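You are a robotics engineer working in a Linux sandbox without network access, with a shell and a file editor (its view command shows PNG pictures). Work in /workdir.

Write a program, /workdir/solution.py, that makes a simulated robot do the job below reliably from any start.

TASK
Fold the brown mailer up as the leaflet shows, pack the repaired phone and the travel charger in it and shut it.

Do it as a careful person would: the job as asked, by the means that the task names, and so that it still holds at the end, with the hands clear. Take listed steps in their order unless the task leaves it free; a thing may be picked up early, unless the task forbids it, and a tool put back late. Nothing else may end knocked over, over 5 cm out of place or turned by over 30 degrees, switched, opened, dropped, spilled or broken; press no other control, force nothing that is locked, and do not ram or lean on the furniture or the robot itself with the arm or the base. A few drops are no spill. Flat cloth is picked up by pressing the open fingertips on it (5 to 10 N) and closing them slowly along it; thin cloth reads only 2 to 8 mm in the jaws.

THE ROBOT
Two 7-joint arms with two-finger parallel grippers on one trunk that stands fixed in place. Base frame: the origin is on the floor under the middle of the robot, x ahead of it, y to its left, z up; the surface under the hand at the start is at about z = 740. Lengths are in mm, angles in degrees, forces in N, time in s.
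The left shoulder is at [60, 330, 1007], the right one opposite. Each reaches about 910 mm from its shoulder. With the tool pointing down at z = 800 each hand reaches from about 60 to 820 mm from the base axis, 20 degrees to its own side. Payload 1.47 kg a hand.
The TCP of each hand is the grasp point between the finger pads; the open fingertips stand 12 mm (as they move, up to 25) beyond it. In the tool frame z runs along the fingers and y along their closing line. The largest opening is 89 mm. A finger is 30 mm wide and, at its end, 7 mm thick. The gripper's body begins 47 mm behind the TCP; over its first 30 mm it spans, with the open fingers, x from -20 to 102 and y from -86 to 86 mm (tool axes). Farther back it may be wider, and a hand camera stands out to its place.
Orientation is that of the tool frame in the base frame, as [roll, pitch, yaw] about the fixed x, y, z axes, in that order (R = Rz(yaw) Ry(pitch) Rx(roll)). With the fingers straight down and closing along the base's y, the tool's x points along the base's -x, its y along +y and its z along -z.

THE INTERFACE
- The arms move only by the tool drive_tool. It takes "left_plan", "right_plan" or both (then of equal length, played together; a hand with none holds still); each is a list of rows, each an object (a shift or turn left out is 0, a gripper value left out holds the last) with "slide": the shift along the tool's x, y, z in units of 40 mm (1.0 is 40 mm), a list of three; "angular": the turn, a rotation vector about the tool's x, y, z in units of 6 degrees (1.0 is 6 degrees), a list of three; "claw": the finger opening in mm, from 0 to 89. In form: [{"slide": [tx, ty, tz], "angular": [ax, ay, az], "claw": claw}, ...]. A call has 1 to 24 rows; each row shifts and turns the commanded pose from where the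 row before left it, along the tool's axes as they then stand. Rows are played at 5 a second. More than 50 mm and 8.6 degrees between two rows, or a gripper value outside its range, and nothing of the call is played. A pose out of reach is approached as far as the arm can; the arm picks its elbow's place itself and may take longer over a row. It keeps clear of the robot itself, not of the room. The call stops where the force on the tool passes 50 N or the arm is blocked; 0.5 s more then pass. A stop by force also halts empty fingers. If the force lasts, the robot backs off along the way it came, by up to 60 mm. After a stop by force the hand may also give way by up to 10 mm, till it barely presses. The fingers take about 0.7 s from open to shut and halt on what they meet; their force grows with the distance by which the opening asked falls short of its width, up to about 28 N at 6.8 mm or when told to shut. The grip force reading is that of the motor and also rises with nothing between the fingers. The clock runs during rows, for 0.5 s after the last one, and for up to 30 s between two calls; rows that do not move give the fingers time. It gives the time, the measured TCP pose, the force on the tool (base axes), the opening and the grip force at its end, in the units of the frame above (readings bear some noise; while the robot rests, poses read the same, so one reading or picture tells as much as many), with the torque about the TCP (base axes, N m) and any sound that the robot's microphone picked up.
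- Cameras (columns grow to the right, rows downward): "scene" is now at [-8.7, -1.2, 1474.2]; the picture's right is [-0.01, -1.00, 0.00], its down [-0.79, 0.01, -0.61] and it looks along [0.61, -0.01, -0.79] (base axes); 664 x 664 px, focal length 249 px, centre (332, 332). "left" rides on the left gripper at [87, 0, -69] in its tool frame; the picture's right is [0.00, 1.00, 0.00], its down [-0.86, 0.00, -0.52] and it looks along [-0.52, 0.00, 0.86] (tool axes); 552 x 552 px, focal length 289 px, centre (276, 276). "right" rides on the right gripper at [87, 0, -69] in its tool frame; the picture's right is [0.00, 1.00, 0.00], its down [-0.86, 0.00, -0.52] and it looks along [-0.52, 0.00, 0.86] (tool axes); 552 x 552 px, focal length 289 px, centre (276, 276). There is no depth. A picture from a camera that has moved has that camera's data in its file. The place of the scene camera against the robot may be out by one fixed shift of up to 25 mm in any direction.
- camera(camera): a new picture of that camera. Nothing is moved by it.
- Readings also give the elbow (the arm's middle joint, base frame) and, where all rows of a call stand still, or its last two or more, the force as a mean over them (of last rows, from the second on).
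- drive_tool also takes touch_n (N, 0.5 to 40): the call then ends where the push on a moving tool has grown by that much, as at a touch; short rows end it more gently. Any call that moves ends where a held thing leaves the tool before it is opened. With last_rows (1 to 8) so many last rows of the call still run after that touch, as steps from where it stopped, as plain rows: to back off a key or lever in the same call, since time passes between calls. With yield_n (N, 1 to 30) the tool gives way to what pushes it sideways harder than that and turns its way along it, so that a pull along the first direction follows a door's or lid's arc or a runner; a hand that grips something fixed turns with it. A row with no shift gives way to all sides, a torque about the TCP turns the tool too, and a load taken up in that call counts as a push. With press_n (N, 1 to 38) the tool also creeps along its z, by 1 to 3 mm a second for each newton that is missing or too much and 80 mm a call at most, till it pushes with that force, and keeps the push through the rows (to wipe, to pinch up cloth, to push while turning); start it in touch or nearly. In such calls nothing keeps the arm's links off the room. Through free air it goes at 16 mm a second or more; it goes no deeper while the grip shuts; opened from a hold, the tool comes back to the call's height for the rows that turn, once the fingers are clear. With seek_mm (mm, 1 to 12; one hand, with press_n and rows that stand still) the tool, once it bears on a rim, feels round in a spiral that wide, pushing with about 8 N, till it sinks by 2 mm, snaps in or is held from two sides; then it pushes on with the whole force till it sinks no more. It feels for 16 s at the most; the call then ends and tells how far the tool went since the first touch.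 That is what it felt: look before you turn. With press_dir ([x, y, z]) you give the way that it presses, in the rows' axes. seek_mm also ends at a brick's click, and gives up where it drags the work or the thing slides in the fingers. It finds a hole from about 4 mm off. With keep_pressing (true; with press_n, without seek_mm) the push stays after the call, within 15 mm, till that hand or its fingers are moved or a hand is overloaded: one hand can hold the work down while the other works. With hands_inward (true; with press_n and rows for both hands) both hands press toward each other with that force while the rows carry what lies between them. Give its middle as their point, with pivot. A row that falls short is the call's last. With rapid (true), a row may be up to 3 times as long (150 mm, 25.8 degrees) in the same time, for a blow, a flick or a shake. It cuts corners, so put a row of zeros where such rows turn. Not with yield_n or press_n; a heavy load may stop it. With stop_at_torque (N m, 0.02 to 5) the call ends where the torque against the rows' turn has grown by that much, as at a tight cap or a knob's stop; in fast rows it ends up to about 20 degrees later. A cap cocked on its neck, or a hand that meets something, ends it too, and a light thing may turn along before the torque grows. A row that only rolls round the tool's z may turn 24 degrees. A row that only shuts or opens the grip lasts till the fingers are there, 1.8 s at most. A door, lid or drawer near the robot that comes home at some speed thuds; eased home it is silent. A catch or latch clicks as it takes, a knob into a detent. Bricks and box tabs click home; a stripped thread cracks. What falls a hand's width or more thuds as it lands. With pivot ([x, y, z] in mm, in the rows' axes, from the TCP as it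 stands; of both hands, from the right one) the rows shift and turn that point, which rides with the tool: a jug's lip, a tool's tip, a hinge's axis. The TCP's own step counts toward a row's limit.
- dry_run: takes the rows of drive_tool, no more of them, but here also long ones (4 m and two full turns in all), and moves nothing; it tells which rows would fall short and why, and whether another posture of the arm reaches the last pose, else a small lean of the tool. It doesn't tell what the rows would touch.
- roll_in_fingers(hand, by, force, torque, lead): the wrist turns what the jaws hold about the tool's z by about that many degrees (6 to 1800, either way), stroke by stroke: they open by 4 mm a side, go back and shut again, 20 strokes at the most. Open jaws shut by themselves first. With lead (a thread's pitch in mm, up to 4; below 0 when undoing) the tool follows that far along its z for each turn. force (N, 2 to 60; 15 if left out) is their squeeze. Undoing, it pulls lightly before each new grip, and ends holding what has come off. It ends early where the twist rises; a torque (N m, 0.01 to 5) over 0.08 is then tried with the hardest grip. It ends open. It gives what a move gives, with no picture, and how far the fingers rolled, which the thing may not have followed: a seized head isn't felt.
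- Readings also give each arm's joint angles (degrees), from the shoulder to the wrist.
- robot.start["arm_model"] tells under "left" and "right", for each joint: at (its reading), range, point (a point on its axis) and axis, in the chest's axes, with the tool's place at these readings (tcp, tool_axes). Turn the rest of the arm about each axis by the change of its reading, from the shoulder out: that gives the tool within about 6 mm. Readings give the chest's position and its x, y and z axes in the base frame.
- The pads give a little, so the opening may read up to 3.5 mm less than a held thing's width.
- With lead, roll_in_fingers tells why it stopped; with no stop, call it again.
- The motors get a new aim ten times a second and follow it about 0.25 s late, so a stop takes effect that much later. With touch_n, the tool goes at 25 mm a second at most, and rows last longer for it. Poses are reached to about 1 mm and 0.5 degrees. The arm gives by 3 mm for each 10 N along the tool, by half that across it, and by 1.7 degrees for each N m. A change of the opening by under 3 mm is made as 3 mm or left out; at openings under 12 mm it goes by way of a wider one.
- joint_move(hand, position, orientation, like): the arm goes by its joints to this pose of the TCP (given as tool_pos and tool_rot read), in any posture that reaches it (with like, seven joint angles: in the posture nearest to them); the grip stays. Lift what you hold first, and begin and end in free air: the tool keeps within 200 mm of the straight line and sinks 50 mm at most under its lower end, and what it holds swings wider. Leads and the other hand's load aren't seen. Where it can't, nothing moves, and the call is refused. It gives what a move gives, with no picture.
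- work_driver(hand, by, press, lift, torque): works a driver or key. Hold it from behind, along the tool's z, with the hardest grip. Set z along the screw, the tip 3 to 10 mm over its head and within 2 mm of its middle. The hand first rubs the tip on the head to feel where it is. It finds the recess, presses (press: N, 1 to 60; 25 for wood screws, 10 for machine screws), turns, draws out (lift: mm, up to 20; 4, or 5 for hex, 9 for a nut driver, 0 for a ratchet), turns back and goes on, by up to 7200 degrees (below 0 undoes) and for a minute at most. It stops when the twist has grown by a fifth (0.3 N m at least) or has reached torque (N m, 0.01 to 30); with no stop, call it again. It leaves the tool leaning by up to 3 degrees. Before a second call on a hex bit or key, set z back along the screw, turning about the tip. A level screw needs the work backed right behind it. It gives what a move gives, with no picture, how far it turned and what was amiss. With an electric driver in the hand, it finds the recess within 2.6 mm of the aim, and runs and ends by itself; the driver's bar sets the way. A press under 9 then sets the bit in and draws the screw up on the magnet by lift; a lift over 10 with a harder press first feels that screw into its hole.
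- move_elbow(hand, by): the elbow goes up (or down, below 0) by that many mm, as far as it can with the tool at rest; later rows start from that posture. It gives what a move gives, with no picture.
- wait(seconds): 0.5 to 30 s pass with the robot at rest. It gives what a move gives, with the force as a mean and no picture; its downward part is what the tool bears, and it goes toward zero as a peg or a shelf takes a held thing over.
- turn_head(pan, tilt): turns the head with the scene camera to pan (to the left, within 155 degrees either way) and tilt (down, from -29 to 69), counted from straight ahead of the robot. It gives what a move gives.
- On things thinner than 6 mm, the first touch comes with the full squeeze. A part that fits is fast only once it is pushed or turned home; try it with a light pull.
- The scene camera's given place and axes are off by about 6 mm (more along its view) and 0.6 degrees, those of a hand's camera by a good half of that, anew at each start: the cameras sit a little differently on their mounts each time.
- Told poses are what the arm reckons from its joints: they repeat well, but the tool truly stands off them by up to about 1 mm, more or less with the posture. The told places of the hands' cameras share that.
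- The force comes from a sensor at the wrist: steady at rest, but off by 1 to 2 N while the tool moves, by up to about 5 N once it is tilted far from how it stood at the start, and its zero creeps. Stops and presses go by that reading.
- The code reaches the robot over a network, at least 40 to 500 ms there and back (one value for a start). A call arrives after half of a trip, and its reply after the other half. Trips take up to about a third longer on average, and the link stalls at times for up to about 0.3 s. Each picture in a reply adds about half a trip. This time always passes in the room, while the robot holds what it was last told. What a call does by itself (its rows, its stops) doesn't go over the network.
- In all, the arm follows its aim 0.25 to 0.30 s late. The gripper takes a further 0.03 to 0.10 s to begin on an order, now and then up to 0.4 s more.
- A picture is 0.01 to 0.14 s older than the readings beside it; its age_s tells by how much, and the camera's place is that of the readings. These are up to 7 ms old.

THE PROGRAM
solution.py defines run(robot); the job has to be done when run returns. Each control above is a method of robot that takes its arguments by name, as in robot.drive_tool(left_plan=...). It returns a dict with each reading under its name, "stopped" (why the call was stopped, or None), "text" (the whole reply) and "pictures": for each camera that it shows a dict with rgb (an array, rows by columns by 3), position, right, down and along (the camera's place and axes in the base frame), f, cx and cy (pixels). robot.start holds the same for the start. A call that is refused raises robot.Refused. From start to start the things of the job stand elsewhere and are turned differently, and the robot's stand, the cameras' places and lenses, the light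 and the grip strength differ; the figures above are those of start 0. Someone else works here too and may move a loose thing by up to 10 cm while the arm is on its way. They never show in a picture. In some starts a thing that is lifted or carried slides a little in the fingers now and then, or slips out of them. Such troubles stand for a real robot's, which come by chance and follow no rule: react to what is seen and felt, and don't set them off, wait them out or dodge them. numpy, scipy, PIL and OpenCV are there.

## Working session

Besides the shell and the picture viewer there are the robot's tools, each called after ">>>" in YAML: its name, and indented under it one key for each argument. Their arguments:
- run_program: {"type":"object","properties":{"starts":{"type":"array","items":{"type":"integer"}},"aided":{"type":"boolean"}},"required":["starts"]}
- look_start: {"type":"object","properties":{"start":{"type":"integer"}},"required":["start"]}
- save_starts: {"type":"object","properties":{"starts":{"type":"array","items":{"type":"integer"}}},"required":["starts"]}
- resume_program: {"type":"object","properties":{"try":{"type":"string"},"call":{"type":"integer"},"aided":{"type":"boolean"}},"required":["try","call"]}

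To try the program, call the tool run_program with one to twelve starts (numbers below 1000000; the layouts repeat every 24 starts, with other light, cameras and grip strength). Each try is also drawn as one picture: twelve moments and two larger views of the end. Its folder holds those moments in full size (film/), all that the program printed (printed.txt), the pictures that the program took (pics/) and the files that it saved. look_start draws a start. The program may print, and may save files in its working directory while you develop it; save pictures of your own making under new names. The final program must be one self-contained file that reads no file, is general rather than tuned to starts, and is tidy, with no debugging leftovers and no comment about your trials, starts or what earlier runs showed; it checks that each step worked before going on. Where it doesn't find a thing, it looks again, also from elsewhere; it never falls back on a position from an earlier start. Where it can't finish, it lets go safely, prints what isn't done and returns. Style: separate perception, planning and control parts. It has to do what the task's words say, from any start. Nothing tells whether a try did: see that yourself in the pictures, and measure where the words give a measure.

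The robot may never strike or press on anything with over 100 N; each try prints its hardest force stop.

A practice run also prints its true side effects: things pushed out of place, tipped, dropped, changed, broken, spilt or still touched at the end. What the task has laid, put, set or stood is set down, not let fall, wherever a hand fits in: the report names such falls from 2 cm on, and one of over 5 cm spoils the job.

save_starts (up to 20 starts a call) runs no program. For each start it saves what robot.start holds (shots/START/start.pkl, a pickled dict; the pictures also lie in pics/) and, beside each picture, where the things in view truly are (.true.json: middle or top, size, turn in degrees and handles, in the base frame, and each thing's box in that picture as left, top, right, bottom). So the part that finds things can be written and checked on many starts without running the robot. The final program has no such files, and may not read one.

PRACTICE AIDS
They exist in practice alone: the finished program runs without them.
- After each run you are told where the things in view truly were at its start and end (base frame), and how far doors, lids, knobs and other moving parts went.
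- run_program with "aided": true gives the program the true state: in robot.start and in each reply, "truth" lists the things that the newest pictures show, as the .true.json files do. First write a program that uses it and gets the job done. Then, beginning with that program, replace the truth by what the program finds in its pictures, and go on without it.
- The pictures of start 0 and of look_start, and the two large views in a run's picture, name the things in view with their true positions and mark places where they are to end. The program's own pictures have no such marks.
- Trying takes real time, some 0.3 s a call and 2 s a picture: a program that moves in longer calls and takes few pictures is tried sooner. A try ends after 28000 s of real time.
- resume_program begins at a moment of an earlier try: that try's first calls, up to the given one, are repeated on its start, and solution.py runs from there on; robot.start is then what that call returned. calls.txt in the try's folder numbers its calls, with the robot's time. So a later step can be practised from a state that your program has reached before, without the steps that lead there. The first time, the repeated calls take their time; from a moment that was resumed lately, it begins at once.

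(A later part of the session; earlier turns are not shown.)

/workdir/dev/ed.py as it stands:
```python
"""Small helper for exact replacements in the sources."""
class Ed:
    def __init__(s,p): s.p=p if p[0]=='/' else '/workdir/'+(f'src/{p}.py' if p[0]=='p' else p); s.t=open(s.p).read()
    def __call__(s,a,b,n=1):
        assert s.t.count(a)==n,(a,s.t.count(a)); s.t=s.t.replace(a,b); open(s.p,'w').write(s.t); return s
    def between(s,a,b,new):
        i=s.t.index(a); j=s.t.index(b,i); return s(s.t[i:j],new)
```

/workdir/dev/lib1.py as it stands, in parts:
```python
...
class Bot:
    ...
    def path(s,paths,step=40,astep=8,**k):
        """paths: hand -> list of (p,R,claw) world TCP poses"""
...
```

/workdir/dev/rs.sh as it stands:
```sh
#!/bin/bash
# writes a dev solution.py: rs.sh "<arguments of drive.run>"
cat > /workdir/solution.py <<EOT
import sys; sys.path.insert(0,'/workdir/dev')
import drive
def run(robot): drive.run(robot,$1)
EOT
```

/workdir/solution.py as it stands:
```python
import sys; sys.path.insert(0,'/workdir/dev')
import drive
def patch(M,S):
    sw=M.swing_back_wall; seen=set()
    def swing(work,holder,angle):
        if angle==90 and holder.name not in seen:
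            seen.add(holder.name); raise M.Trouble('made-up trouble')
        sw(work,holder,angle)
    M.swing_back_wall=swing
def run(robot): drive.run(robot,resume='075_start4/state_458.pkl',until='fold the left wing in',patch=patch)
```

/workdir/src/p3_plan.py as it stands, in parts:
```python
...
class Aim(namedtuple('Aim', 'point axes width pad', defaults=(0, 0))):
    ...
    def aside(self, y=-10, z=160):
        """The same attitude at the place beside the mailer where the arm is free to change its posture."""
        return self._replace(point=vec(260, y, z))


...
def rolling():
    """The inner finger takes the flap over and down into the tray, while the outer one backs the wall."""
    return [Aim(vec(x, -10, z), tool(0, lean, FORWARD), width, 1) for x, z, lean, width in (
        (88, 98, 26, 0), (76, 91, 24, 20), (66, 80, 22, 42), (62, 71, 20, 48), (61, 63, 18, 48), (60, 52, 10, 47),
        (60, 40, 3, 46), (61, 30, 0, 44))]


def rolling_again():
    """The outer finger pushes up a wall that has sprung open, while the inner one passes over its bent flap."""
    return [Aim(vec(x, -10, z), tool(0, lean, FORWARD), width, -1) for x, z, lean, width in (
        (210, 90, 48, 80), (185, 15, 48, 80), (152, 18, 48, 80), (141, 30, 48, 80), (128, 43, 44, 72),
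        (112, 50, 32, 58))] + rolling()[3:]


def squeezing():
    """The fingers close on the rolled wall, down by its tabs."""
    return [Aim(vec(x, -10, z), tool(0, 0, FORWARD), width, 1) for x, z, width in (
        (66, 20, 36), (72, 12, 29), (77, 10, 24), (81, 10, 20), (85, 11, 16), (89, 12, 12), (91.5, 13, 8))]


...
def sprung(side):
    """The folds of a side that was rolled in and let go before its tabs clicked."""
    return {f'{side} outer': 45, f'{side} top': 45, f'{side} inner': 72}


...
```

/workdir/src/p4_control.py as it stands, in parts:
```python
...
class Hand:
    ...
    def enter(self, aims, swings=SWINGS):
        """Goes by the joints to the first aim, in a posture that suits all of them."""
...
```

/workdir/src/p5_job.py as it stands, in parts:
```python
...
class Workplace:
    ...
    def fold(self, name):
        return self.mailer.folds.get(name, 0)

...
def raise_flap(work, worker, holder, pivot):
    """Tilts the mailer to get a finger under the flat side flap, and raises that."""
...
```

>>> resume_program:
  try: "075_start4"
  call: 458
  aided: true

```text
start 4: the program ran to its end; ended at 1251 s after 153 calls; force stops 0; side effects: mailer right side is still touched; mailer right inner is still touched; picture: runs/076_start4/film.png
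truly, at the start (base frame, mm): brown mailer middle [612.0, 110.0, 741.0], turned 50.0 degrees; repaired phone middle [668.0, -153.0, 748.0], turned 25.0 degrees; brown mailer inside top [609.0, 113.0, 743.0], turned 50.0 degrees; travel charger middle [818.0, -129.0, 750.0], turned -115.0 degrees; brown mailer lid middle [481.0, 222.0, 741.0], turned to -0.0 degrees (shut 90.0, open 0.0); brown mailer back wall middle [546.0, 167.0, 741.0], turned to -0.0 degrees (shut 90.0, open 0.0); brown mailer tuck flap middle [419.0, 275.0, 741.0], turned to -0.0 degrees (shut 90.0, open 0.0); brown mailer right lid wing middle [552.0, 306.0, 741.0], turned to 0.0 degrees (shut 90.0, open 0.0); brown mailer left lid wing middle [410.0, 139.0, 741.0], turned to 0.0 degrees (shut 90.0, open 0.0); brown mailer right back ear middle [625.0, 257.0, 741.0], turned to 0.0 degrees (shut 90.0, open 0.0); brown mailer left back ear middle [469.0, 75.0, 741.0], turned to 0.0 degrees (shut 90.0, open 0.0); brown mailer left inner wall middle [485.0, -39.0, 741.0], turned to 0.0 degrees (shut 90.0, open 0.0); brown mailer left wall top middle [507.0, -14.0, 741.0], turned to 0.0 degrees (shut 90.0, open 0.0); brown mailer left outer wall middle [529.0, 12.0, 741.0], turned to -0.0 degrees (shut 90.0, open 0.0); brown mailer right outer wall middle [696.0, 209.0, 741.0], turned to -0.0 degrees (shut 90.0, open 0.0); brown mailer left front ear middle [600.0, -36.0, 741.0], turned to -0.0 degrees (shut 90.0, open 0.0)
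truly, at the end (base frame, mm): brown mailer middle [452.0, -12.0, 742.0], turned -92.0 degrees; brown mailer inside top [456.0, -12.0, 743.0], turned -92.0 degrees; travel charger middle [673.0, -318.0, 750.0], turned -121.0 degrees; brown mailer right inner wall middle [448.0, -104.0, 774.0], turned to 99.6 degrees (shut 90.0, open 0.0); brown mailer right outer wall middle [447.0, -110.0, 772.0], turned to 89.8 degrees (shut 90.0, open 0.0); brown mailer right wall top middle [448.0, -107.0, 803.0], turned to 80.8 degrees (shut 90.0, open 0.0); brown mailer right front ear middle [416.0, -105.0, 771.0], turned to 89.5 degrees (shut 90.0, open 0.0); brown mailer right lid wing middle [502.0, -124.0, 858.0], turned to 0.4 degrees (shut 90.0, open 0.0); brown mailer front wall middle [395.0, -9.0, 772.0], turned to 89.2 degrees (shut 90.0, open 0.0); brown mailer back wall middle [509.0, -14.0, 772.0], turned to 89.2 degrees (shut 90.0, open 0.0); brown mailer lid middle [507.0, -14.0, 857.0], turned to 3.3 degrees (shut 90.0, open 0.0); brown mailer left lid wing middle [511.0, 95.0, 858.0], turned to -0.1 degrees (shut 90.0, open 0.0); brown mailer left inner wall middle [456.0, 80.0, 774.0], turned to 99.0 degrees (shut 90.0, open 0.0); brown mailer tuck flap middle [503.0, -14.0, 939.0], turned to 0.2 degrees (shut 90.0, open 0.0); brown mailer left wall top middle [456.0, 83.0, 803.0], turned to 80.3 degrees (shut 90.0, open 0.0); brown mailer left outer wall middle [456.0, 87.0, 772.0], turned to 89.6 degrees (shut 90.0, open 0.0)
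truly, parts that move: brown mailer lid turns from 90 (shut) to 0 (open) degrees: -0 at the start, -0.4 to 15.1 on the way, 3.3 at the end; brown mailer back wall turns from 90 (shut) to 0 (open) degrees: -0 at the start, -0 to 103.1 on the way, 89.2 at the end; brown mailer tuck flap turns from 90 (shut) to 0 (open) degrees: -0 at the start, -0 to 1.3 on the way, 0.2 at the end; brown mailer right lid wing turns from 90 (shut) to 0 (open) degrees: 0 at the start, 0 to 0.5 on the way, 0.4 at the end; brown mailer left lid wing turns from 90 (shut) to 0 (open) degrees: 0 at the start, -0.4 to 0.4 on the way, -0.1 at the end; brown mailer right back ear turns from 90 (shut) to 0 (open) degrees: 0 at the start, -1.1 to 140.5 on the way, 89.5 at the end; brown mailer left back ear turns from 90 (shut) to 0 (open) degrees: 0 at the start, -4 to 143.1 on the way, 89.5 at the end; brown mailer left inner wall turns from 90 (shut) to 0 (open) degrees: 0 at the start, 0 to 110 on the way, 99 at the end
Trouble while trying to roll the right wall in: made-up trouble.
458 roll the right wall in: B=80 RO=44 RT=45 RI=73
Trouble while trying to roll the left wall in: made-up trouble.
538 roll the left wall in: B=90 F=89 RBE=90 RFE=90 RO=90 RT=80 RI=99 LO=29 LT=39 LI=56
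611 calls, 472 s
```

```bash
cd /workdir; grep -E "roll_side|raise_flap|swing_back|press_tabs|SEEN|TROUB|===" runs/076_start4/log.txt | grep -v joint | sed -E 's/ t[0-9]+ / /; s/ drive//; s/ +/ /g; s/\[ /[/g; s/ \]/]/g' | cut -c1-200
```

```text
=== roll the right wall in (resume at 458)
459 roll_side:430 r[44.6 -9.2 7.7] w0 F[-0.9 1.3 5.4] F=84 B=72 L=3 T=1 LFE=87 LBE=85 RFE=86 RBE=83 box=(-0,-4,-1) phone=(654,-211,8,90,t0) charger=(673,-318,10,-121,t0) 
460 roll_side:430 r[45.1 -10.3 8.1] w0 F[0.2 0.3 2.8] box=(1,-5,-1) 
461 roll_side:430 r[45.3 -10.8 8.6] w0 F[0.1 -0.1 -0.1] 
462 roll_side:430 r[260.3 -17. 150.] w0 F[-0.1 -0.1 0.4] 
 SEEN 1 follow_mailer r [462.6 -1.1 -92.5] B=84 ERR [0.2 -1.4 0.5] L-5 scnan cl0.74 (5.0s)
480 swing_back_wall:391 l[70.2 65.2 84.6] w3 F[1.8 0.1 9.4] B=84 box=(-0,1,-0) 
481 raise_flap:416 r[254.7 -1.8 178.6] w0 F[-0.1 -0.1 -0.1] [lF[1 0 10]] 
483 raise_flap:417 r[260.6 -27.3 30.4] w0 F[0.2 0. 0.2] [lF[0 1 9]] 
484 raise_flap:418 l[70.3 64.4 84.6] w3 F[-0. -0.2 1.] L=4 
485 raise_flap:420 l[85.2 64.9 106.5] w3 F[-0.5 -0.2 -0.1] B=82 L=3 LO=2 LT=1 LI=1 box=(-3,3,1) tilt=9 
486 raise_flap:421 r[210. -26.6 20.8] w0 F[0.1 0.5 -0.3] [lF[-1 0 0]] B=81 LO=3 
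487 raise_flap:422 l[71.5 64.4 85.4] w3 F[0.2 -0.1 0.5] B=87 L=4 LO=1 RO=13 RT=7 RI=6 box=(-2,1,-0) tilt=3 
488 raise_flap:423 l[70.5 65. 84.7] w3 F[1.5 0.2 9.8] L=5 box=(-1,1,-0) 
489 raise_flap:423 l[70.5 65.1 84.7] w3 F[1.2 0.7 11.9] 
490 raise_flap:424 r[97.5 -9.5 106.] w0 F[1.2 0.4 0.] [lF[1 1 12]] B=86 RFE=89 RBE=89 RO=88 
491 roll_side:442 r[83. -9.6 30.6] w46 F[0. 1.5 1.5] [lF[2 0 12]] B=84 RFE=90 RBE=90 RO=90 RT=89 RI=50 box=(-1,0,-0) tilt=0 
 TROUBLE made-up trouble
 SEEN 2 follow_mailer r [461.9 -1.5 -92.3] B=80 RO=44 RT=45 RI=73 ERR [1.6 -1. 0.7] RO-4 RI+51 scnan cl0.66 (18.2s)
=== roll the right wall in (resume at 501)
 SEEN 3 follow_mailer r [456.5 -3.9 -92.1] B=84 ERR [1. -1.5 -0.1] L-5 RO-4 RI+51 scnan cl0.70 (4.6s)
516 swing_back_wall:391 l[71. 65.7 82.8] w3 F[0.1 0.5 9.8] B=83 box=(-1,1,0) 
517 roll_side:439 r[256.8 -6.1 187.2] w80 F[-0.1 -0.2 -0.1] [lF[0 0 10]] 
519 roll_side:440 r[182.6 -10.9 119.9] w80 F[-0.3 -0.1 0.1] [lF[0 1 9]] RO=48 
520 roll_side:442 r[113.7 -10. 60.5] w80 F[0.2 0. 0.5] [lF[0 1 10]] B=83 L=6 RBE=85 RO=66 RT=52 RI=23 box=(-2,0,0) 
521 roll_side:442 r[82.2 -10.5 31.] w45 F[-0.1 2.1 1.3] [lF[0 0 9]] B=84 L=5 RFE=89 RBE=89 RO=88 RT=87 RI=50 
522 swing_back_wall:391 l[70.8 58.2 83.2] w3 F[0.4 0.4 8.8] L=6 RT=88 RI=49 
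523 roll_side:445 r[93.7 -10.3 13.9] w9 F[-1.3 2.6 -0.1] [lF[0 0 9]] L=5 RFE=90 RBE=90 RO=90 RT=71 RI=109 box=(-1,0,0) 
524 roll_side:448 r[93.7 -10.2 13.9] w9 F[-1.1 2.1 -0.4] [lF[0 0 9]] 
525 roll_side:448 r[93.7 -10.2 13.9] w9 F[-1. 2. -0.4] [lF[0 0 9]] 
526 press_tabs_home:407 r[93.7 -10.2 13.8] w9 F[0.7 -1.1 9.4] [lF[0 0 9]] RT=72 
527 press_tabs_home:407 r[93.6 -9.7 11.6] w10 F[0.9 -1.6 12.2] [lF[0 0 9]] RT=78 RI=102 
528 press_tabs_home:407 r[93.6 -9. 7.8] w9 F[1.2 -0.2 12.9] [lF[0 0 8]] B=89 RT=80 RI=101 
529 press_tabs_home:407 r[93.7 -8.4 4.] w9 F[0.9 0.3 13.2] [lF[0 0 9]] F=86 RI=100 heard: click, click
 SEEN 4 follow_mailer r [455.2 -4. -92.6] ERR [1.1 -1.7 0.4] L-5 scnan cl0.74 (0.4s)
=== roll the left wall in (resume at 538)
539 roll_side:430 l[71.5 57.7 83.1] w3 F[-0.5 -0.3 0.1] box=(-2,2,1) 
540 roll_side:430 l[71.5 57.9 82.8] w29 F[-0.1 0.1 -0.4] L=4 
541 roll_side:430 l[260.4 19.8 150.4] w29 F[0. -0.2 -0.2] 
 SEEN 5 follow_mailer l [458.2 -8.6 -92.4] B=90 ERR [2.5 1.4 0.6] scnan cl0.81 (4.8s)
557 raise_flap:416 l[261.2 -13. 178.3] w0 F[0.1 -0.2 0.1] [rF[2 0 11]] box=(-3,-1,-1) 
559 raise_flap:417 l[259.5 -27.9 31.4] w0 F[-0.1 0. -0.1] [rF[2 -1 12]] 
560 raise_flap:418 r[95. -16.3 24.6] w10 F[0.1 -0.2 0.3] box=(1,-4,-1) 
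561 raise_flap:420 r[99.3 -16.2 24.7] w10 F[0.4 -0.6 0.1] box=(2,-4,-1) tilt=11 
562 raise_flap:421 l[210. -28.3 21.] w0 F[-0.4 0. -0.1] [rF[0 -1 0]] box=(3,-4,-1) 
563 raise_flap:422 r[95.1 -16. 24.7] w10 F[1.2 -0. -0.2] LO=13 LT=7 LI=6 box=(-0,-3,-1) tilt=1 
564 raise_flap:423 r[94.6 -15.7 24.] w10 F[2.2 -4. 12.5] LO=14 LT=8 LI=7 
565 raise_flap:423 r[94.8 -15.7 23.9] w10 F[-0.1 0.5 8.8] LO=13 
566 raise_flap:423 r[94.7 -15.7 23.8] w10 F[3.3 -1.8 14.6] 
567 raise_flap:424 l[96.5 -10.5 106.3] w0 F[1.6 -0.3 -0.3] [rF[0 0 11]] LFE=89 LBE=89 LO=89 LT=7 box=(-1,-2,-1) tilt=0 
568 roll_side:442 l[82.5 -9.5 31.1] w46 F[0.8 -0.2 1.1] [rF[1 -1 12]] LFE=90 LBE=90 LO=90 LT=99 LI=35 
 TROUBLE made-up trouble
 SEEN 6 follow_mailer l [453.6 -11.6 -92.6] B=90 LO=-3 LT=46 LI=72 ERR [1.5 1.7 0.4] LO-51 LT-6 LI+58 scnan cl0.74 (17.9s)
 SEEN 7 follow_mailer ll [453.3 -12. -92.5] B=90 LO=29 LT=39 LI=56 ERR [2. 1.4 0.5] LO-20 LT-12 LI+42 scnan cl0.74 (36.3s)
=== roll the left wall in (resume at 581)
 SEEN 8 follow_mailer l [454.2 -13.4 -92.3] B=90 ERR [2.4 1.3 -0.3] LO-20 LT-12 LI+42 scnan cl0.73 (5.8s)
594 roll_side:439 l[260.4 -10.4 187.] w80 F[-0. -0.2 -0.1] [rF[2 0 12]] box=(-1,-1,0) 
596 roll_side:440 l[182.9 -11.3 119.4] w80 F[-0. -0.3 -0.2] [rF[1 0 10]] 
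597 roll_side:442 l[114.2 -11. 60.1] w80 F[0.1 -0.4 0.5] [rF[1 0 7]] LBE=87 LO=67 LT=60 LI=15 
598 roll_side:442 l[83.3 -10.3 30.9] w46 F[-0. -0.1 0.2] [rF[1 0 9]] LFE=89 LBE=89 LO=88 LT=91 LI=44 
599 roll_side:445 l[93.6 -10.2 15.2] w16 F[-0.2 -0.2 4.9] [rF[0 0 7]] LFE=90 LBE=90 LO=89 LT=73 LI=100 
600 roll_side:448 l[95.7 -10. 14.9] w11 F[-0.5 2. 3.3] [rF[1 0 8]] LO=90 LT=70 LI=110 
601 roll_side:448 l[94.5 -9.9 14.8] w14 F[-2.7 1.1 2.9] [rF[0 0 7]] 
602 roll_side:448 l[96.5 -10.2 13.9] w10 F[2.1 -0.6 2.9] [rF[1 0 9]] F=89 LT=80 LI=100 heard: click, click
603 roll_side:448 l[96.5 -10.2 13.9] w10 F[2.1 -0.7 2.9] [rF[0 0 8]] 
 SEEN 9 follow_mailer l [453. -13.5 -92.1] ERR [1.5 1.1 -0.1] scnan cl0.79 (0.4s)
```

```bash
cd /workdir; python - <<'E'
import sys; sys.path.insert(0,'dev')
from ed import Ed
e=Ed('p5_job')
e("self.things, self.boxed, self.latched, self.charger_side = {}, set(), set(), 1","self.things, self.boxed, self.charger_side = {}, set(), 1\n        self.raised, self.latched = set(), set()")
e("""    if work.fold(f'{side} inner') < 35:
        aims = rolling()
        raise_flap(work, worker, holder, pivot)
    else:
        aims = rolling_again()
        worker.enter([aims[0].aside()] + aims[::2] + squeezing()[-1:], ROLL_SWINGS)
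        worker.go(aims[:1])
""","""    if side in work.raised:
        aims = rolling_again()
        worker.enter([aims[0].aside()] + aims[::2] + squeezing()[-1:], ROLL_SWINGS)
        worker.go(aims[:1])
    else:
        aims = rolling()
        raise_flap(worker, holder, pivot)
        work.raised.add(side)
""")
e("def raise_flap(work, worker, holder, pivot):","def raise_flap(worker, holder, pivot):")
e("""    loose = () if side in work.latched else ('back', *sprung(side))
""","""    loose = ['back'] * (not work.latched) + list(sprung(side)) * (side in work.raised - work.latched)
""")
E
dev/rs.sh ""; timeout 500 python dev/smoke.py 2>&1 | tail -8
```

```text
undefined: []
12 35 0 12   trouble in loosen the back wall : the finger did not find the edge of the card
53 54   trouble in loosen the front wall : the finger did not find the edge of the card
42 19 43 38 17 71 61 38 43 35 34 40 = 647
```

>>> run_program:
  starts: [4,22,23,20,18,3,11,21,5,8,12,13]
  aided: true

```text
start 4: the program ran to its end; ended at 1631 s after 802 calls; force stops 0; side effects: none; picture: runs/077_start4/film.png
truly, at the start (base frame, mm): brown mailer middle [612.0, 110.0, 741.0], turned 50.0 degrees; repaired phone middle [668.0, -153.0, 748.0], turned 25.0 degrees; brown mailer inside top [609.0, 113.0, 743.0], turned 50.0 degrees; travel charger middle [818.0, -129.0, 750.0], turned -115.0 degrees; brown mailer lid middle [481.0, 222.0, 741.0], turned to -0.0 degrees (shut 90.0, open 0.0); brown mailer back wall middle [546.0, 167.0, 741.0], turned to -0.0 degrees (shut 90.0, open 0.0); brown mailer tuck flap middle [419.0, 275.0, 741.0], turned to -0.0 degrees (shut 90.0, open 0.0); brown mailer right lid wing middle [552.0, 306.0, 741.0], turned to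 0.0 degrees (shut 90.0, open 0.0); brown mailer left lid wing middle [410.0, 139.0, 741.0], turned to 0.0 degrees (shut 90.0, open 0.0); brown mailer right back ear middle [625.0, 257.0, 741.0], turned to 0.0 degrees (shut 90.0, open 0.0); brown mailer left back ear middle [469.0, 75.0, 741.0], turned to 0.0 degrees (shut 90.0, open 0.0); brown mailer left inner wall middle [485.0, -39.0, 741.0], turned to 0.0 degrees (shut 90.0, open 0.0); brown mailer left wall top middle [507.0, -14.0, 741.0], turned to 0.0 degrees (shut 90.0, open 0.0); brown mailer left outer wall middle [529.0, 12.0, 741.0], turned to -0.0 degrees (shut 90.0, open 0.0); brown mailer right outer wall middle [696.0, 209.0, 741.0], turned to -0.0 degrees (shut 90.0, open 0.0); brown mailer left front ear middle [600.0, -36.0, 741.0], turned to -0.0 degrees (shut 90.0, open 0.0)
truly, at the end (base frame, mm): brown mailer right wall top middle [463.0, -106.0, 803.0], turned to 80.7 degrees (shut 90.0, open 0.0); brown mailer right outer wall middle [463.0, -109.0, 772.0], turned to 89.6 degrees (shut 90.0, open 0.0); brown mailer right inner wall middle [463.0, -102.0, 774.0], turned to 98.6 degrees (shut 90.0, open 0.0); brown mailer left wall top middle [470.0, 84.0, 803.0], turned to 80.4 degrees (shut 90.0, open 0.0); brown mailer left outer wall middle [470.0, 88.0, 772.0], turned to 89.6 degrees (shut 90.0, open 0.0); brown mailer left inner wall middle [470.0, 81.0, 774.0], turned to 98.8 degrees (shut 90.0, open 0.0); brown mailer lid middle [467.0, -11.0, 800.0], turned to 91.1 degrees (shut 90.0, open 0.0); brown mailer front wall middle [410.0, -9.0, 772.0], turned to 89.2 degrees (shut 90.0, open 0.0); key sheet middle [633.0, 600.0, 756.0], turned -93.0 degrees; display module middle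 [633.0, 692.0, 755.0], turned -87.0 degrees; parts board middle [735.0, 640.0, 746.0], turned -90.0 degrees
truly, parts that move: brown mailer lid turns from 90 (shut) to 0 (open) degrees: -0 at the start, -72 to 91.2 on the way, 91.1 at the end; brown mailer back wall turns from 90 (shut) to 0 (open) degrees: -0 at the start, -0 to 103.1 on the way, 91.2 at the end; brown mailer tuck flap turns from 90 (shut) to 0 (open) degrees: -0 at the start, -0 to 142.1 on the way, 88.5 at the end; brown mailer right lid wing turns from 90 (shut) to 0 (open) degrees: 0 at the start, 0 to 149.4 on the way, 89 at the end; brown mailer left lid wing turns from 90 (shut) to 0 (open) degrees: 0 at the start, -0.1 to 151.2 on the way, 90 at the end; brown mailer right back ear turns from 90 (shut) to 0 (open) degrees: 0 at the start, -1.1 to 141 on the way, 89.5 at the end; brown mailer left back ear turns from 90 (shut) to 0 (open) degrees: 0 at the start, -4 to 144.4 on the way, 89.5 at the end; brown mailer left inner wall turns from 90 (shut) to 0 (open) degrees: 0 at the start, 0 to 108.6 on the way, 98.8 at the end
310 loosen the front wall: B=79
The mailer is packed and shut.
802 calls, 2700 s

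start 22: the program ran to its end; ended at 1500 s after 745 calls; force stops 0; side effects: none; picture: runs/077_start22/film.png
truly, at the start (base frame, mm): brown mailer middle [519.0, -28.0, 741.0], turned 53.0 degrees; repaired phone middle [657.0, -266.0, 748.0], turned -173.0 degrees; brown mailer inside top [516.0, -26.0, 743.0], turned 53.0 degrees; travel charger middle [747.0, -335.0, 750.0], turned -50.0 degrees; brown mailer back wall middle [449.0, 24.0, 741.0], turned to -0.0 degrees (shut 90.0, open 0.0); brown mailer right back ear middle [522.0, 119.0, 741.0], turned to 0.0 degrees (shut 90.0, open 0.0); brown mailer lid middle [381.0, 75.0, 741.0], turned to -0.0 degrees (shut 90.0, open 0.0); brown mailer right outer wall middle [596.0, 75.0, 741.0], turned to -0.0 degrees (shut 90.0, open 0.0); brown mailer right lid wing middle [446.0, 163.0, 741.0], turned to 0.0 degrees (shut 90.0, open 0.0); brown mailer right wall top middle [617.0, 102.0, 741.0], turned to 0.0 degrees (shut 90.0, open 0.0); brown mailer front wall middle [588.0, -80.0, 741.0], turned to 0.0 degrees (shut 90.0, open 0.0); brown mailer left back ear middle [378.0, -73.0, 741.0], turned to 0.0 degrees (shut 90.0, open 0.0); brown mailer right inner wall middle [636.0, 129.0, 741.0], turned to 0.0 degrees (shut 90.0, open 0.0); brown mailer right front ear middle [659.0, 16.0, 741.0], turned to -0.0 degrees (shut 90.0, open 0.0); brown mailer left outer wall middle [442.0, -132.0, 741.0], turned to -0.0 degrees (shut 90.0, open 0.0); brown mailer left lid wing middle [315.0, -12.0, 741.0], turned to 0.0 degrees (shut 90.0, open 0.0)
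truly, at the end (base frame, mm): brown mailer right wall top middle [433.0, -101.0, 803.0], turned to 81.0 degrees (shut 90.0, open 0.0); brown mailer right outer wall middle [433.0, -104.0, 772.0], turned to 89.6 degrees (shut 90.0, open 0.0); brown mailer right inner wall middle [433.0, -97.0, 774.0], turned to 98.2 degrees (shut 90.0, open 0.0); brown mailer left wall top middle [437.0, 90.0, 803.0], turned to 80.4 degrees (shut 90.0, open 0.0); brown mailer left outer wall middle [437.0, 93.0, 772.0], turned to 89.6 degrees (shut 90.0, open 0.0); brown mailer left inner wall middle [437.0, 86.0, 774.0], turned to 98.8 degrees (shut 90.0, open 0.0); brown mailer lid middle [435.0, -6.0, 800.0], turned to 91.1 degrees (shut 90.0, open 0.0); brown mailer front wall middle [378.0, -5.0, 772.0], turned to 89.2 degrees (shut 90.0, open 0.0); key sheet middle [583.0, 550.0, 756.0], turned -93.0 degrees; display module middle [583.0, 642.0, 755.0], turned -87.0 degrees; parts board middle [685.0, 590.0, 746.0], turned -90.0 degrees
truly, parts that move: brown mailer back wall turns from 90 (shut) to 0 (open) degrees: -0 at the start, -0 to 103.1 on the way, 91.2 at the end; brown mailer right back ear turns from 90 (shut) to 0 (open) degrees: 0 at the start, -1 to 140.8 on the way, 89.5 at the end; brown mailer lid turns from 90 (shut) to 0 (open) degrees: -0 at the start, -73.9 to 91.2 on the way, 91.1 at the end; brown mailer right outer wall turns from 90 (shut) to 0 (open) degrees: -0 at the start, -0 to 90.3 on the way, 89.6 at the end; brown mailer right lid wing turns from 90 (shut) to 0 (open) degrees: 0 at the start, 0 to 146.5 on the way, 89 at the end; brown mailer right wall top turns from 90 (shut) to 0 (open) degrees: 0 at the start, -0.1 to 90.4 on the way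, 81 at the end; brown mailer front wall turns from 90 (shut) to 0 (open) degrees: 0 at the start, 0 to 140.2 on the way, 89.2 at the end; brown mailer left back ear turns from 90 (shut) to 0 (open) degrees: 0 at the start, -5.1 to 145.4 on the way, 89.5 at the end
The mailer is packed and shut.
745 calls, 2507 s

start 23: the program ran to its end; ended at 1626 s after 803 calls; force stops 0; side effects: none; picture: runs/077_start23/film.png
truly, at the start (base frame, mm): brown mailer middle [528.0, 207.0, 741.0], turned 126.0 degrees; repaired phone middle [535.0, -122.0, 748.0], turned -58.0 degrees; brown mailer inside top [525.0, 205.0, 743.0], turned 126.0 degrees; travel charger middle [734.0, -118.0, 750.0], turned 59.0 degrees; brown mailer back wall middle [457.0, 156.0, 741.0], turned to -0.0 degrees (shut 90.0, open 0.0); brown mailer right back ear middle [388.0, 254.0, 741.0], turned to 0.0 degrees (shut 90.0, open 0.0); brown mailer right lid wing middle [323.0, 194.0, 741.0], turned to 0.0 degrees (shut 90.0, open 0.0); brown mailer lid middle [388.0, 106.0, 741.0], turned to -0.0 degrees (shut 90.0, open 0.0); brown mailer right outer wall middle [452.0, 312.0, 741.0], turned to -0.0 degrees (shut 90.0, open 0.0); brown mailer right wall top middle [432.0, 339.0, 741.0], turned to 0.0 degrees (shut 90.0, open 0.0); brown mailer right inner wall middle [413.0, 366.0, 741.0], turned to 0.0 degrees (shut 90.0, open 0.0); brown mailer tuck flap middle [322.0, 58.0, 741.0], turned to -0.0 degrees (shut 90.0, open 0.0); brown mailer left back ear middle [529.0, 60.0, 741.0], turned to 0.0 degrees (shut 90.0, open 0.0); brown mailer left lid wing middle [452.0, 17.0, 741.0], turned to 0.0 degrees (shut 90.0, open 0.0); brown mailer front wall middle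 [598.0, 258.0, 741.0], turned to 0.0 degrees (shut 90.0, open 0.0); brown mailer right front ear middle [527.0, 354.0, 741.0], turned to -0.0 degrees (shut 90.0, open 0.0)
truly, at the end (base frame, mm): brown mailer right wall top middle [437.0, -97.0, 803.0], turned to 80.7 degrees (shut 90.0, open 0.0); brown mailer right outer wall middle [437.0, -100.0, 772.0], turned to 89.6 degrees (shut 90.0, open 0.0); brown mailer right inner wall middle [437.0, -93.0, 774.0], turned to 98.5 degrees (shut 90.0, open 0.0); brown mailer left wall top middle [445.0, 94.0, 803.0], turned to 80.9 degrees (shut 90.0, open 0.0); brown mailer left outer wall middle [445.0, 97.0, 772.0], turned to 89.6 degrees (shut 90.0, open 0.0); brown mailer left inner wall middle [445.0, 90.0, 774.0], turned to 98.3 degrees (shut 90.0, open 0.0); brown mailer lid middle [441.0, -1.0, 800.0], turned to 91.1 degrees (shut 90.0, open 0.0); brown mailer back wall middle [497.0, -4.0, 772.0], turned to 91.2 degrees (shut 90.0, open 0.0); brown mailer front wall middle [384.0, 1.0, 772.0], turned to 89.2 degrees (shut 90.0, open 0.0); key sheet middle [533.0, 600.0, 756.0], turned -93.0 degrees; parts board middle [635.0, 640.0, 746.0], turned -90.0 degrees; display module middle [533.0, 692.0, 755.0], turned -87.0 degrees; white battery middle [731.0, 614.0, 756.0], turned -87.0 degrees
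truly, parts that move: brown mailer back wall turns from 90 (shut) to 0 (open) degrees: -0 at the start, -0 to 102.8 on the way, 91.2 at the end; brown mailer right back ear turns from 90 (shut) to 0 (open) degrees: 0 at the start, -1 to 141 on the way, 89.5 at the end; brown mailer right lid wing turns from 90 (shut) to 0 (open) degrees: 0 at the start, 0 to 150 on the way, 89 at the end; brown mailer lid turns from 90 (shut) to 0 (open) degrees: -0 at the start, -73 to 91.3 on the way, 91.1 at the end; brown mailer right outer wall turns from 90 (shut) to 0 (open) degrees: -0 at the start, -0 to 90.4 on the way, 89.6 at the end; brown mailer right wall top turns from 90 (shut) to 0 (open) degrees: 0 at the start, -0.2 to 89.7 on the way, 80.7 at the end; brown mailer right inner wall turns from 90 (shut) to 0 (open) degrees: 0 at the start, 0 to 109.6 on the way, 98.5 at the end; brown mailer tuck flap turns from 90 (shut) to 0 (open) degrees: -0 at the start, -0.6 to 142.2 on the way, 88.5 at the end
313 loosen the front wall: B=80
The mailer is packed and shut.
803 calls, 2857 s

start 20: the program ran to its end; ended at 1500 s after 731 calls; force stops 0; side effects: none; picture: runs/077_start20/film.png
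truly, at the start (base frame, mm): brown mailer middle [629.0, 130.0, 741.0], turned 67.0 degrees; repaired phone middle [584.0, -138.0, 748.0], turned 101.0 degrees; brown mailer inside top [625.0, 131.0, 743.0], turned 67.0 degrees; travel charger middle [654.0, -297.0, 750.0], turned 128.0 degrees; brown mailer left lid wing middle [427.0, 95.0, 741.0], turned to 0.0 degrees (shut 90.0, open 0.0); brown mailer lid middle [470.0, 196.0, 741.0], turned to -0.0 degrees (shut 90.0, open 0.0); brown mailer left back ear middle [504.0, 52.0, 741.0], turned to 0.0 degrees (shut 90.0, open 0.0); brown mailer tuck flap middle [394.0, 227.0, 741.0], turned to -0.0 degrees (shut 90.0, open 0.0); brown mailer back wall middle [549.0, 163.0, 741.0], turned to -0.0 degrees (shut 90.0, open 0.0); brown mailer right lid wing middle [511.0, 297.0, 741.0], turned to 0.0 degrees (shut 90.0, open 0.0); brown mailer left outer wall middle [580.0, 11.0, 741.0], turned to -0.0 degrees (shut 90.0, open 0.0); brown mailer left wall top middle [567.0, -21.0, 741.0], turned to 0.0 degrees (shut 90.0, open 0.0); brown mailer right back ear middle [596.0, 273.0, 741.0], turned to 0.0 degrees (shut 90.0, open 0.0); brown mailer left inner wall middle [554.0, -51.0, 741.0], turned to 0.0 degrees (shut 90.0, open 0.0); brown mailer left front ear middle [662.0, -14.0, 741.0], turned to -0.0 degrees (shut 90.0, open 0.0); brown mailer right outer wall middle [679.0, 249.0, 741.0], turned to -0.0 degrees (shut 90.0, open 0.0)
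truly, at the end (base frame, mm): brown mailer right wall top middle [439.0, -100.0, 803.0], turned to 80.9 degrees (shut 90.0, open 0.0); brown mailer right outer wall middle [438.0, -103.0, 772.0], turned to 89.6 degrees (shut 90.0, open 0.0); brown mailer right inner wall middle [439.0, -96.0, 774.0], turned to 98.3 degrees (shut 90.0, open 0.0); brown mailer left wall top middle [448.0, 91.0, 803.0], turned to 80.5 degrees (shut 90.0, open 0.0); brown mailer left outer wall middle [448.0, 94.0, 772.0], turned to 89.6 degrees (shut 90.0, open 0.0); key sheet middle [533.0, 550.0, 756.0], turned -93.0 degrees; brown mailer left inner wall middle [448.0, 87.0, 774.0], turned to 98.8 degrees (shut 90.0, open 0.0); brown mailer lid middle [444.0, -4.0, 800.0], turned to 91.1 degrees (shut 90.0, open 0.0); brown mailer front wall middle [387.0, -2.0, 772.0], turned to 89.3 degrees (shut 90.0, open 0.0); display module middle [533.0, 642.0, 755.0], turned -87.0 degrees; parts board middle [635.0, 590.0, 746.0], turned -90.0 degrees; white battery middle [731.0, 564.0, 756.0], turned -87.0 degrees
truly, parts that move: brown mailer left lid wing turns from 90 (shut) to 0 (open) degrees: 0 at the start, -0.1 to 148.2 on the way, 89 at the end; brown mailer lid turns from 90 (shut) to 0 (open) degrees: -0 at the start, -72.3 to 91.3 on the way, 91.1 at the end; brown mailer left back ear turns from 90 (shut) to 0 (open) degrees: 0 at the start, -4.9 to 142.5 on the way, 89.5 at the end; brown mailer tuck flap turns from 90 (shut) to 0 (open) degrees: -0 at the start, -0 to 142.1 on the way, 88.4 at the end; brown mailer back wall turns from 90 (shut) to 0 (open) degrees: -0 at the start, -0 to 102.5 on the way, 91.2 at the end; brown mailer right lid wing turns from 90 (shut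) to 0 (open) degrees: 0 at the start, 0 to 149.3 on the way, 89 at the end; brown mailer left outer wall turns from 90 (shut) to 0 (open) degrees: -0 at the start, -0 to 90.3 on the way, 89.6 at the end; brown mailer left wall top turns from 90 (shut) to 0 (open) degrees: 0 at the start, -0.2 to 99.1 on the way, 80.5 at the end
The mailer is packed and shut.
731 calls, 2530 s

start 18: the program ran to its end; ended at 1657 s after 802 calls; force stops 0; side effects: none; picture: runs/077_start18/film.png
truly, at the start (base frame, mm): brown mailer middle [573.0, 185.0, 741.0], turned 62.0 degrees; repaired phone middle [702.0, -280.0, 748.0], turned -57.0 degrees; brown mailer inside top [569.0, 187.0, 743.0], turned 62.0 degrees; travel charger middle [662.0, -112.0, 750.0], turned 51.0 degrees; brown mailer back wall middle [496.0, 226.0, 741.0], turned to -0.0 degrees (shut 90.0, open 0.0); brown mailer lid middle [420.0, 266.0, 741.0], turned to -0.0 degrees (shut 90.0, open 0.0); brown mailer right back ear middle [553.0, 331.0, 741.0], turned to 0.0 degrees (shut 90.0, open 0.0); brown mailer left back ear middle [441.0, 120.0, 741.0], turned to 0.0 degrees (shut 90.0, open 0.0); brown mailer right lid wing middle [471.0, 363.0, 741.0], turned to 0.0 degrees (shut 90.0, open 0.0); brown mailer left lid wing middle [368.0, 170.0, 741.0], turned to 0.0 degrees (shut 90.0, open 0.0); brown mailer tuck flap middle [348.0, 305.0, 741.0], turned to -0.0 degrees (shut 90.0, open 0.0); brown mailer right outer wall middle [633.0, 299.0, 741.0], turned to -0.0 degrees (shut 90.0, open 0.0); brown mailer left outer wall middle [512.0, 71.0, 741.0], turned to -0.0 degrees (shut 90.0, open 0.0); brown mailer right wall top middle [649.0, 329.0, 741.0], turned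 to 0.0 degrees (shut 90.0, open 0.0); brown mailer front wall middle [649.0, 145.0, 741.0], turned to 0.0 degrees (shut 90.0, open 0.0); brown mailer left wall top middle [496.0, 41.0, 741.0], turned to 0.0 degrees (shut 90.0, open 0.0)
truly, at the end (base frame, mm): brown mailer right wall top middle [438.0, -103.0, 803.0], turned to 80.6 degrees (shut 90.0, open 0.0); brown mailer right outer wall middle [438.0, -107.0, 772.0], turned to 89.6 degrees (shut 90.0, open 0.0); brown mailer right inner wall middle [438.0, -100.0, 774.0], turned to 98.6 degrees (shut 90.0, open 0.0); brown mailer left wall top middle [442.0, 87.0, 803.0], turned to 80.3 degrees (shut 90.0, open 0.0); brown mailer left outer wall middle [442.0, 90.0, 772.0], turned to 89.6 degrees (shut 90.0, open 0.0); brown mailer left inner wall middle [442.0, 83.0, 774.0], turned to 99.0 degrees (shut 90.0, open 0.0); brown mailer lid middle [440.0, -8.0, 800.0], turned to 91.1 degrees (shut 90.0, open 0.0); key sheet middle [533.0, 550.0, 756.0], turned -93.0 degrees; brown mailer front wall middle [383.0, -7.0, 772.0], turned to 89.2 degrees (shut 90.0, open 0.0); display module middle [533.0, 642.0, 755.0], turned -87.0 degrees; parts board middle [635.0, 590.0, 746.0], turned -90.0 degrees; white battery middle [731.0, 564.0, 756.0], turned -87.0 degrees
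truly, parts that move: brown mailer back wall turns from 90 (shut) to 0 (open) degrees: -0 at the start, -0 to 102.6 on the way, 91.2 at the end; brown mailer lid turns from 90 (shut) to 0 (open) degrees: -0 at the start, -73.7 to 91.2 on the way, 91.1 at the end; brown mailer right back ear turns from 90 (shut) to 0 (open) degrees: 0 at the start, -1 to 143.7 on the way, 89.5 at the end; brown mailer left back ear turns from 90 (shut) to 0 (open) degrees: 0 at the start, -5 to 143.1 on the way, 89.5 at the end; brown mailer right lid wing turns from 90 (shut) to 0 (open) degrees: 0 at the start, 0 to 150.9 on the way, 89 at the end; brown mailer left lid wing turns from 90 (shut) to 0 (open) degrees: 0 at the start, -0.2 to 147.3 on the way, 89 at the end; brown mailer tuck flap turns from 90 (shut) to 0 (open) degrees: -0 at the start, -0 to 143 on the way, 88.5 at the end; brown mailer right outer wall turns from 90 (shut) to 0 (open) degrees: -0 at the start, -0 to 90.4 on the way, 89.6 at the end
302 loosen the front wall: B=79
The mailer is packed and shut.
802 calls, 2883 s

start 3: the program ran to its end; ended at 132 s after 83 calls; force stops 0; side effects: none; picture: runs/077_start3/film.png
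truly, at the start (base frame, mm): brown mailer middle [529.0, 218.0, 741.0], turned 60.0 degrees; repaired phone middle [509.0, -77.0, 748.0], turned -32.0 degrees; brown mailer inside top [526.0, 220.0, 743.0], turned 60.0 degrees; travel charger middle [723.0, 188.0, 750.0], turned 41.0 degrees; brown mailer right lid wing middle [434.0, 399.0, 741.0], turned to 0.0 degrees (shut 90.0, open 0.0); brown mailer right back ear middle [515.0, 364.0, 741.0], turned to 0.0 degrees (shut 90.0, open 0.0); brown mailer lid middle [380.0, 304.0, 741.0], turned to -0.0 degrees (shut 90.0, open 0.0); brown mailer back wall middle [454.0, 261.0, 741.0], turned to -0.0 degrees (shut 90.0, open 0.0); brown mailer tuck flap middle [309.0, 345.0, 741.0], turned to -0.0 degrees (shut 90.0, open 0.0); brown mailer right outer wall middle [594.0, 330.0, 741.0], turned to -0.0 degrees (shut 90.0, open 0.0); brown mailer right wall top middle [611.0, 359.0, 741.0], turned to 0.0 degrees (shut 90.0, open 0.0); brown mailer right inner wall middle [627.0, 388.0, 741.0], turned to 0.0 degrees (shut 90.0, open 0.0); brown mailer left inner wall middle [432.0, 48.0, 741.0], turned to 0.0 degrees (shut 90.0, open 0.0); brown mailer left lid wing middle [325.0, 209.0, 741.0], turned to 0.0 degrees (shut 90.0, open 0.0); brown mailer left wall top middle [448.0, 77.0, 741.0], turned to 0.0 degrees (shut 90.0, open 0.0); brown mailer right front ear middle [663.0, 279.0, 741.0], turned to -0.0 degrees (shut 90.0, open 0.0)
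truly, at the end (base frame, mm): brown mailer middle [529.0, 218.0, 741.0], turned 60.0 degrees; repaired phone middle [611.0, -210.0, 748.0], turned -90.0 degrees; brown mailer inside top [526.0, 220.0, 743.0], turned 60.0 degrees; travel charger middle [723.0, 188.0, 750.0], turned 41.0 degrees; brown mailer tuck flap middle [309.0, 345.0, 741.0], turned to -0.0 degrees (shut 90.0, open 0.0); brown mailer right lid wing middle [434.0, 399.0, 741.0], turned to 0.0 degrees (shut 90.0, open 0.0); brown mailer lid middle [380.0, 304.0, 741.0], turned to -0.0 degrees (shut 90.0, open 0.0); brown mailer right back ear middle [515.0, 364.0, 741.0], turned to 0.0 degrees (shut 90.0, open 0.0); brown mailer back wall middle [454.0, 261.0, 741.0], turned to -0.0 degrees (shut 90.0, open 0.0); brown mailer left lid wing middle [325.0, 209.0, 741.0], turned to 0.0 degrees (shut 90.0, open 0.0); brown mailer left back ear middle [395.0, 157.0, 741.0], turned to 0.0 degrees (shut 90.0, open 0.0); brown mailer right outer wall middle [594.0, 330.0, 741.0], turned to -0.0 degrees (shut 90.0, open 0.0); brown mailer right wall top middle [611.0, 359.0, 741.0], turned to 0.0 degrees (shut 90.0, open 0.0); brown mailer right inner wall middle [627.0, 388.0, 741.0], turned to 0.0 degrees (shut 90.0, open 0.0); brown mailer left outer wall middle [465.0, 106.0, 741.0], turned to -0.0 degrees (shut 90.0, open 0.0); brown mailer right front ear middle [663.0, 279.0, 741.0], turned to -0.0 degrees (shut 90.0, open 0.0)
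truly, parts that move: brown mailer right lid wing turns from 90 (shut) to 0 (open) degrees: 0 at the start, 0 to 0 on the way, 0 at the end; brown mailer right back ear turns from 90 (shut) to 0 (open) degrees: 0 at the start, 0 to 0 on the way, 0 at the end; brown mailer lid turns from 90 (shut) to 0 (open) degrees: -0 at the start, -0 to -0 on the way, -0 at the end; brown mailer back wall turns from 90 (shut) to 0 (open) degrees: -0 at the start, -0 to -0 on the way, -0 at the end; brown mailer tuck flap turns from 90 (shut) to 0 (open) degrees: -0 at the start, -0 to -0 on the way, -0 at the end; brown mailer right outer wall turns from 90 (shut) to 0 (open) degrees: -0 at the start, -0 to -0 on the way, -0 at the end; brown mailer right wall top turns from 90 (shut) to 0 (open) degrees: 0 at the start, 0 to 0 on the way, 0 at the end; brown mailer right inner wall turns from 90 (shut) to 0 (open) degrees: 0 at the start, 0 to 0 on the way, 0 at the end
Trouble while trying to bring the mailer to the hands: no hand gets the charger to its place.
Trouble while trying to bring the mailer to the hands: no hand gets the charger to its place.
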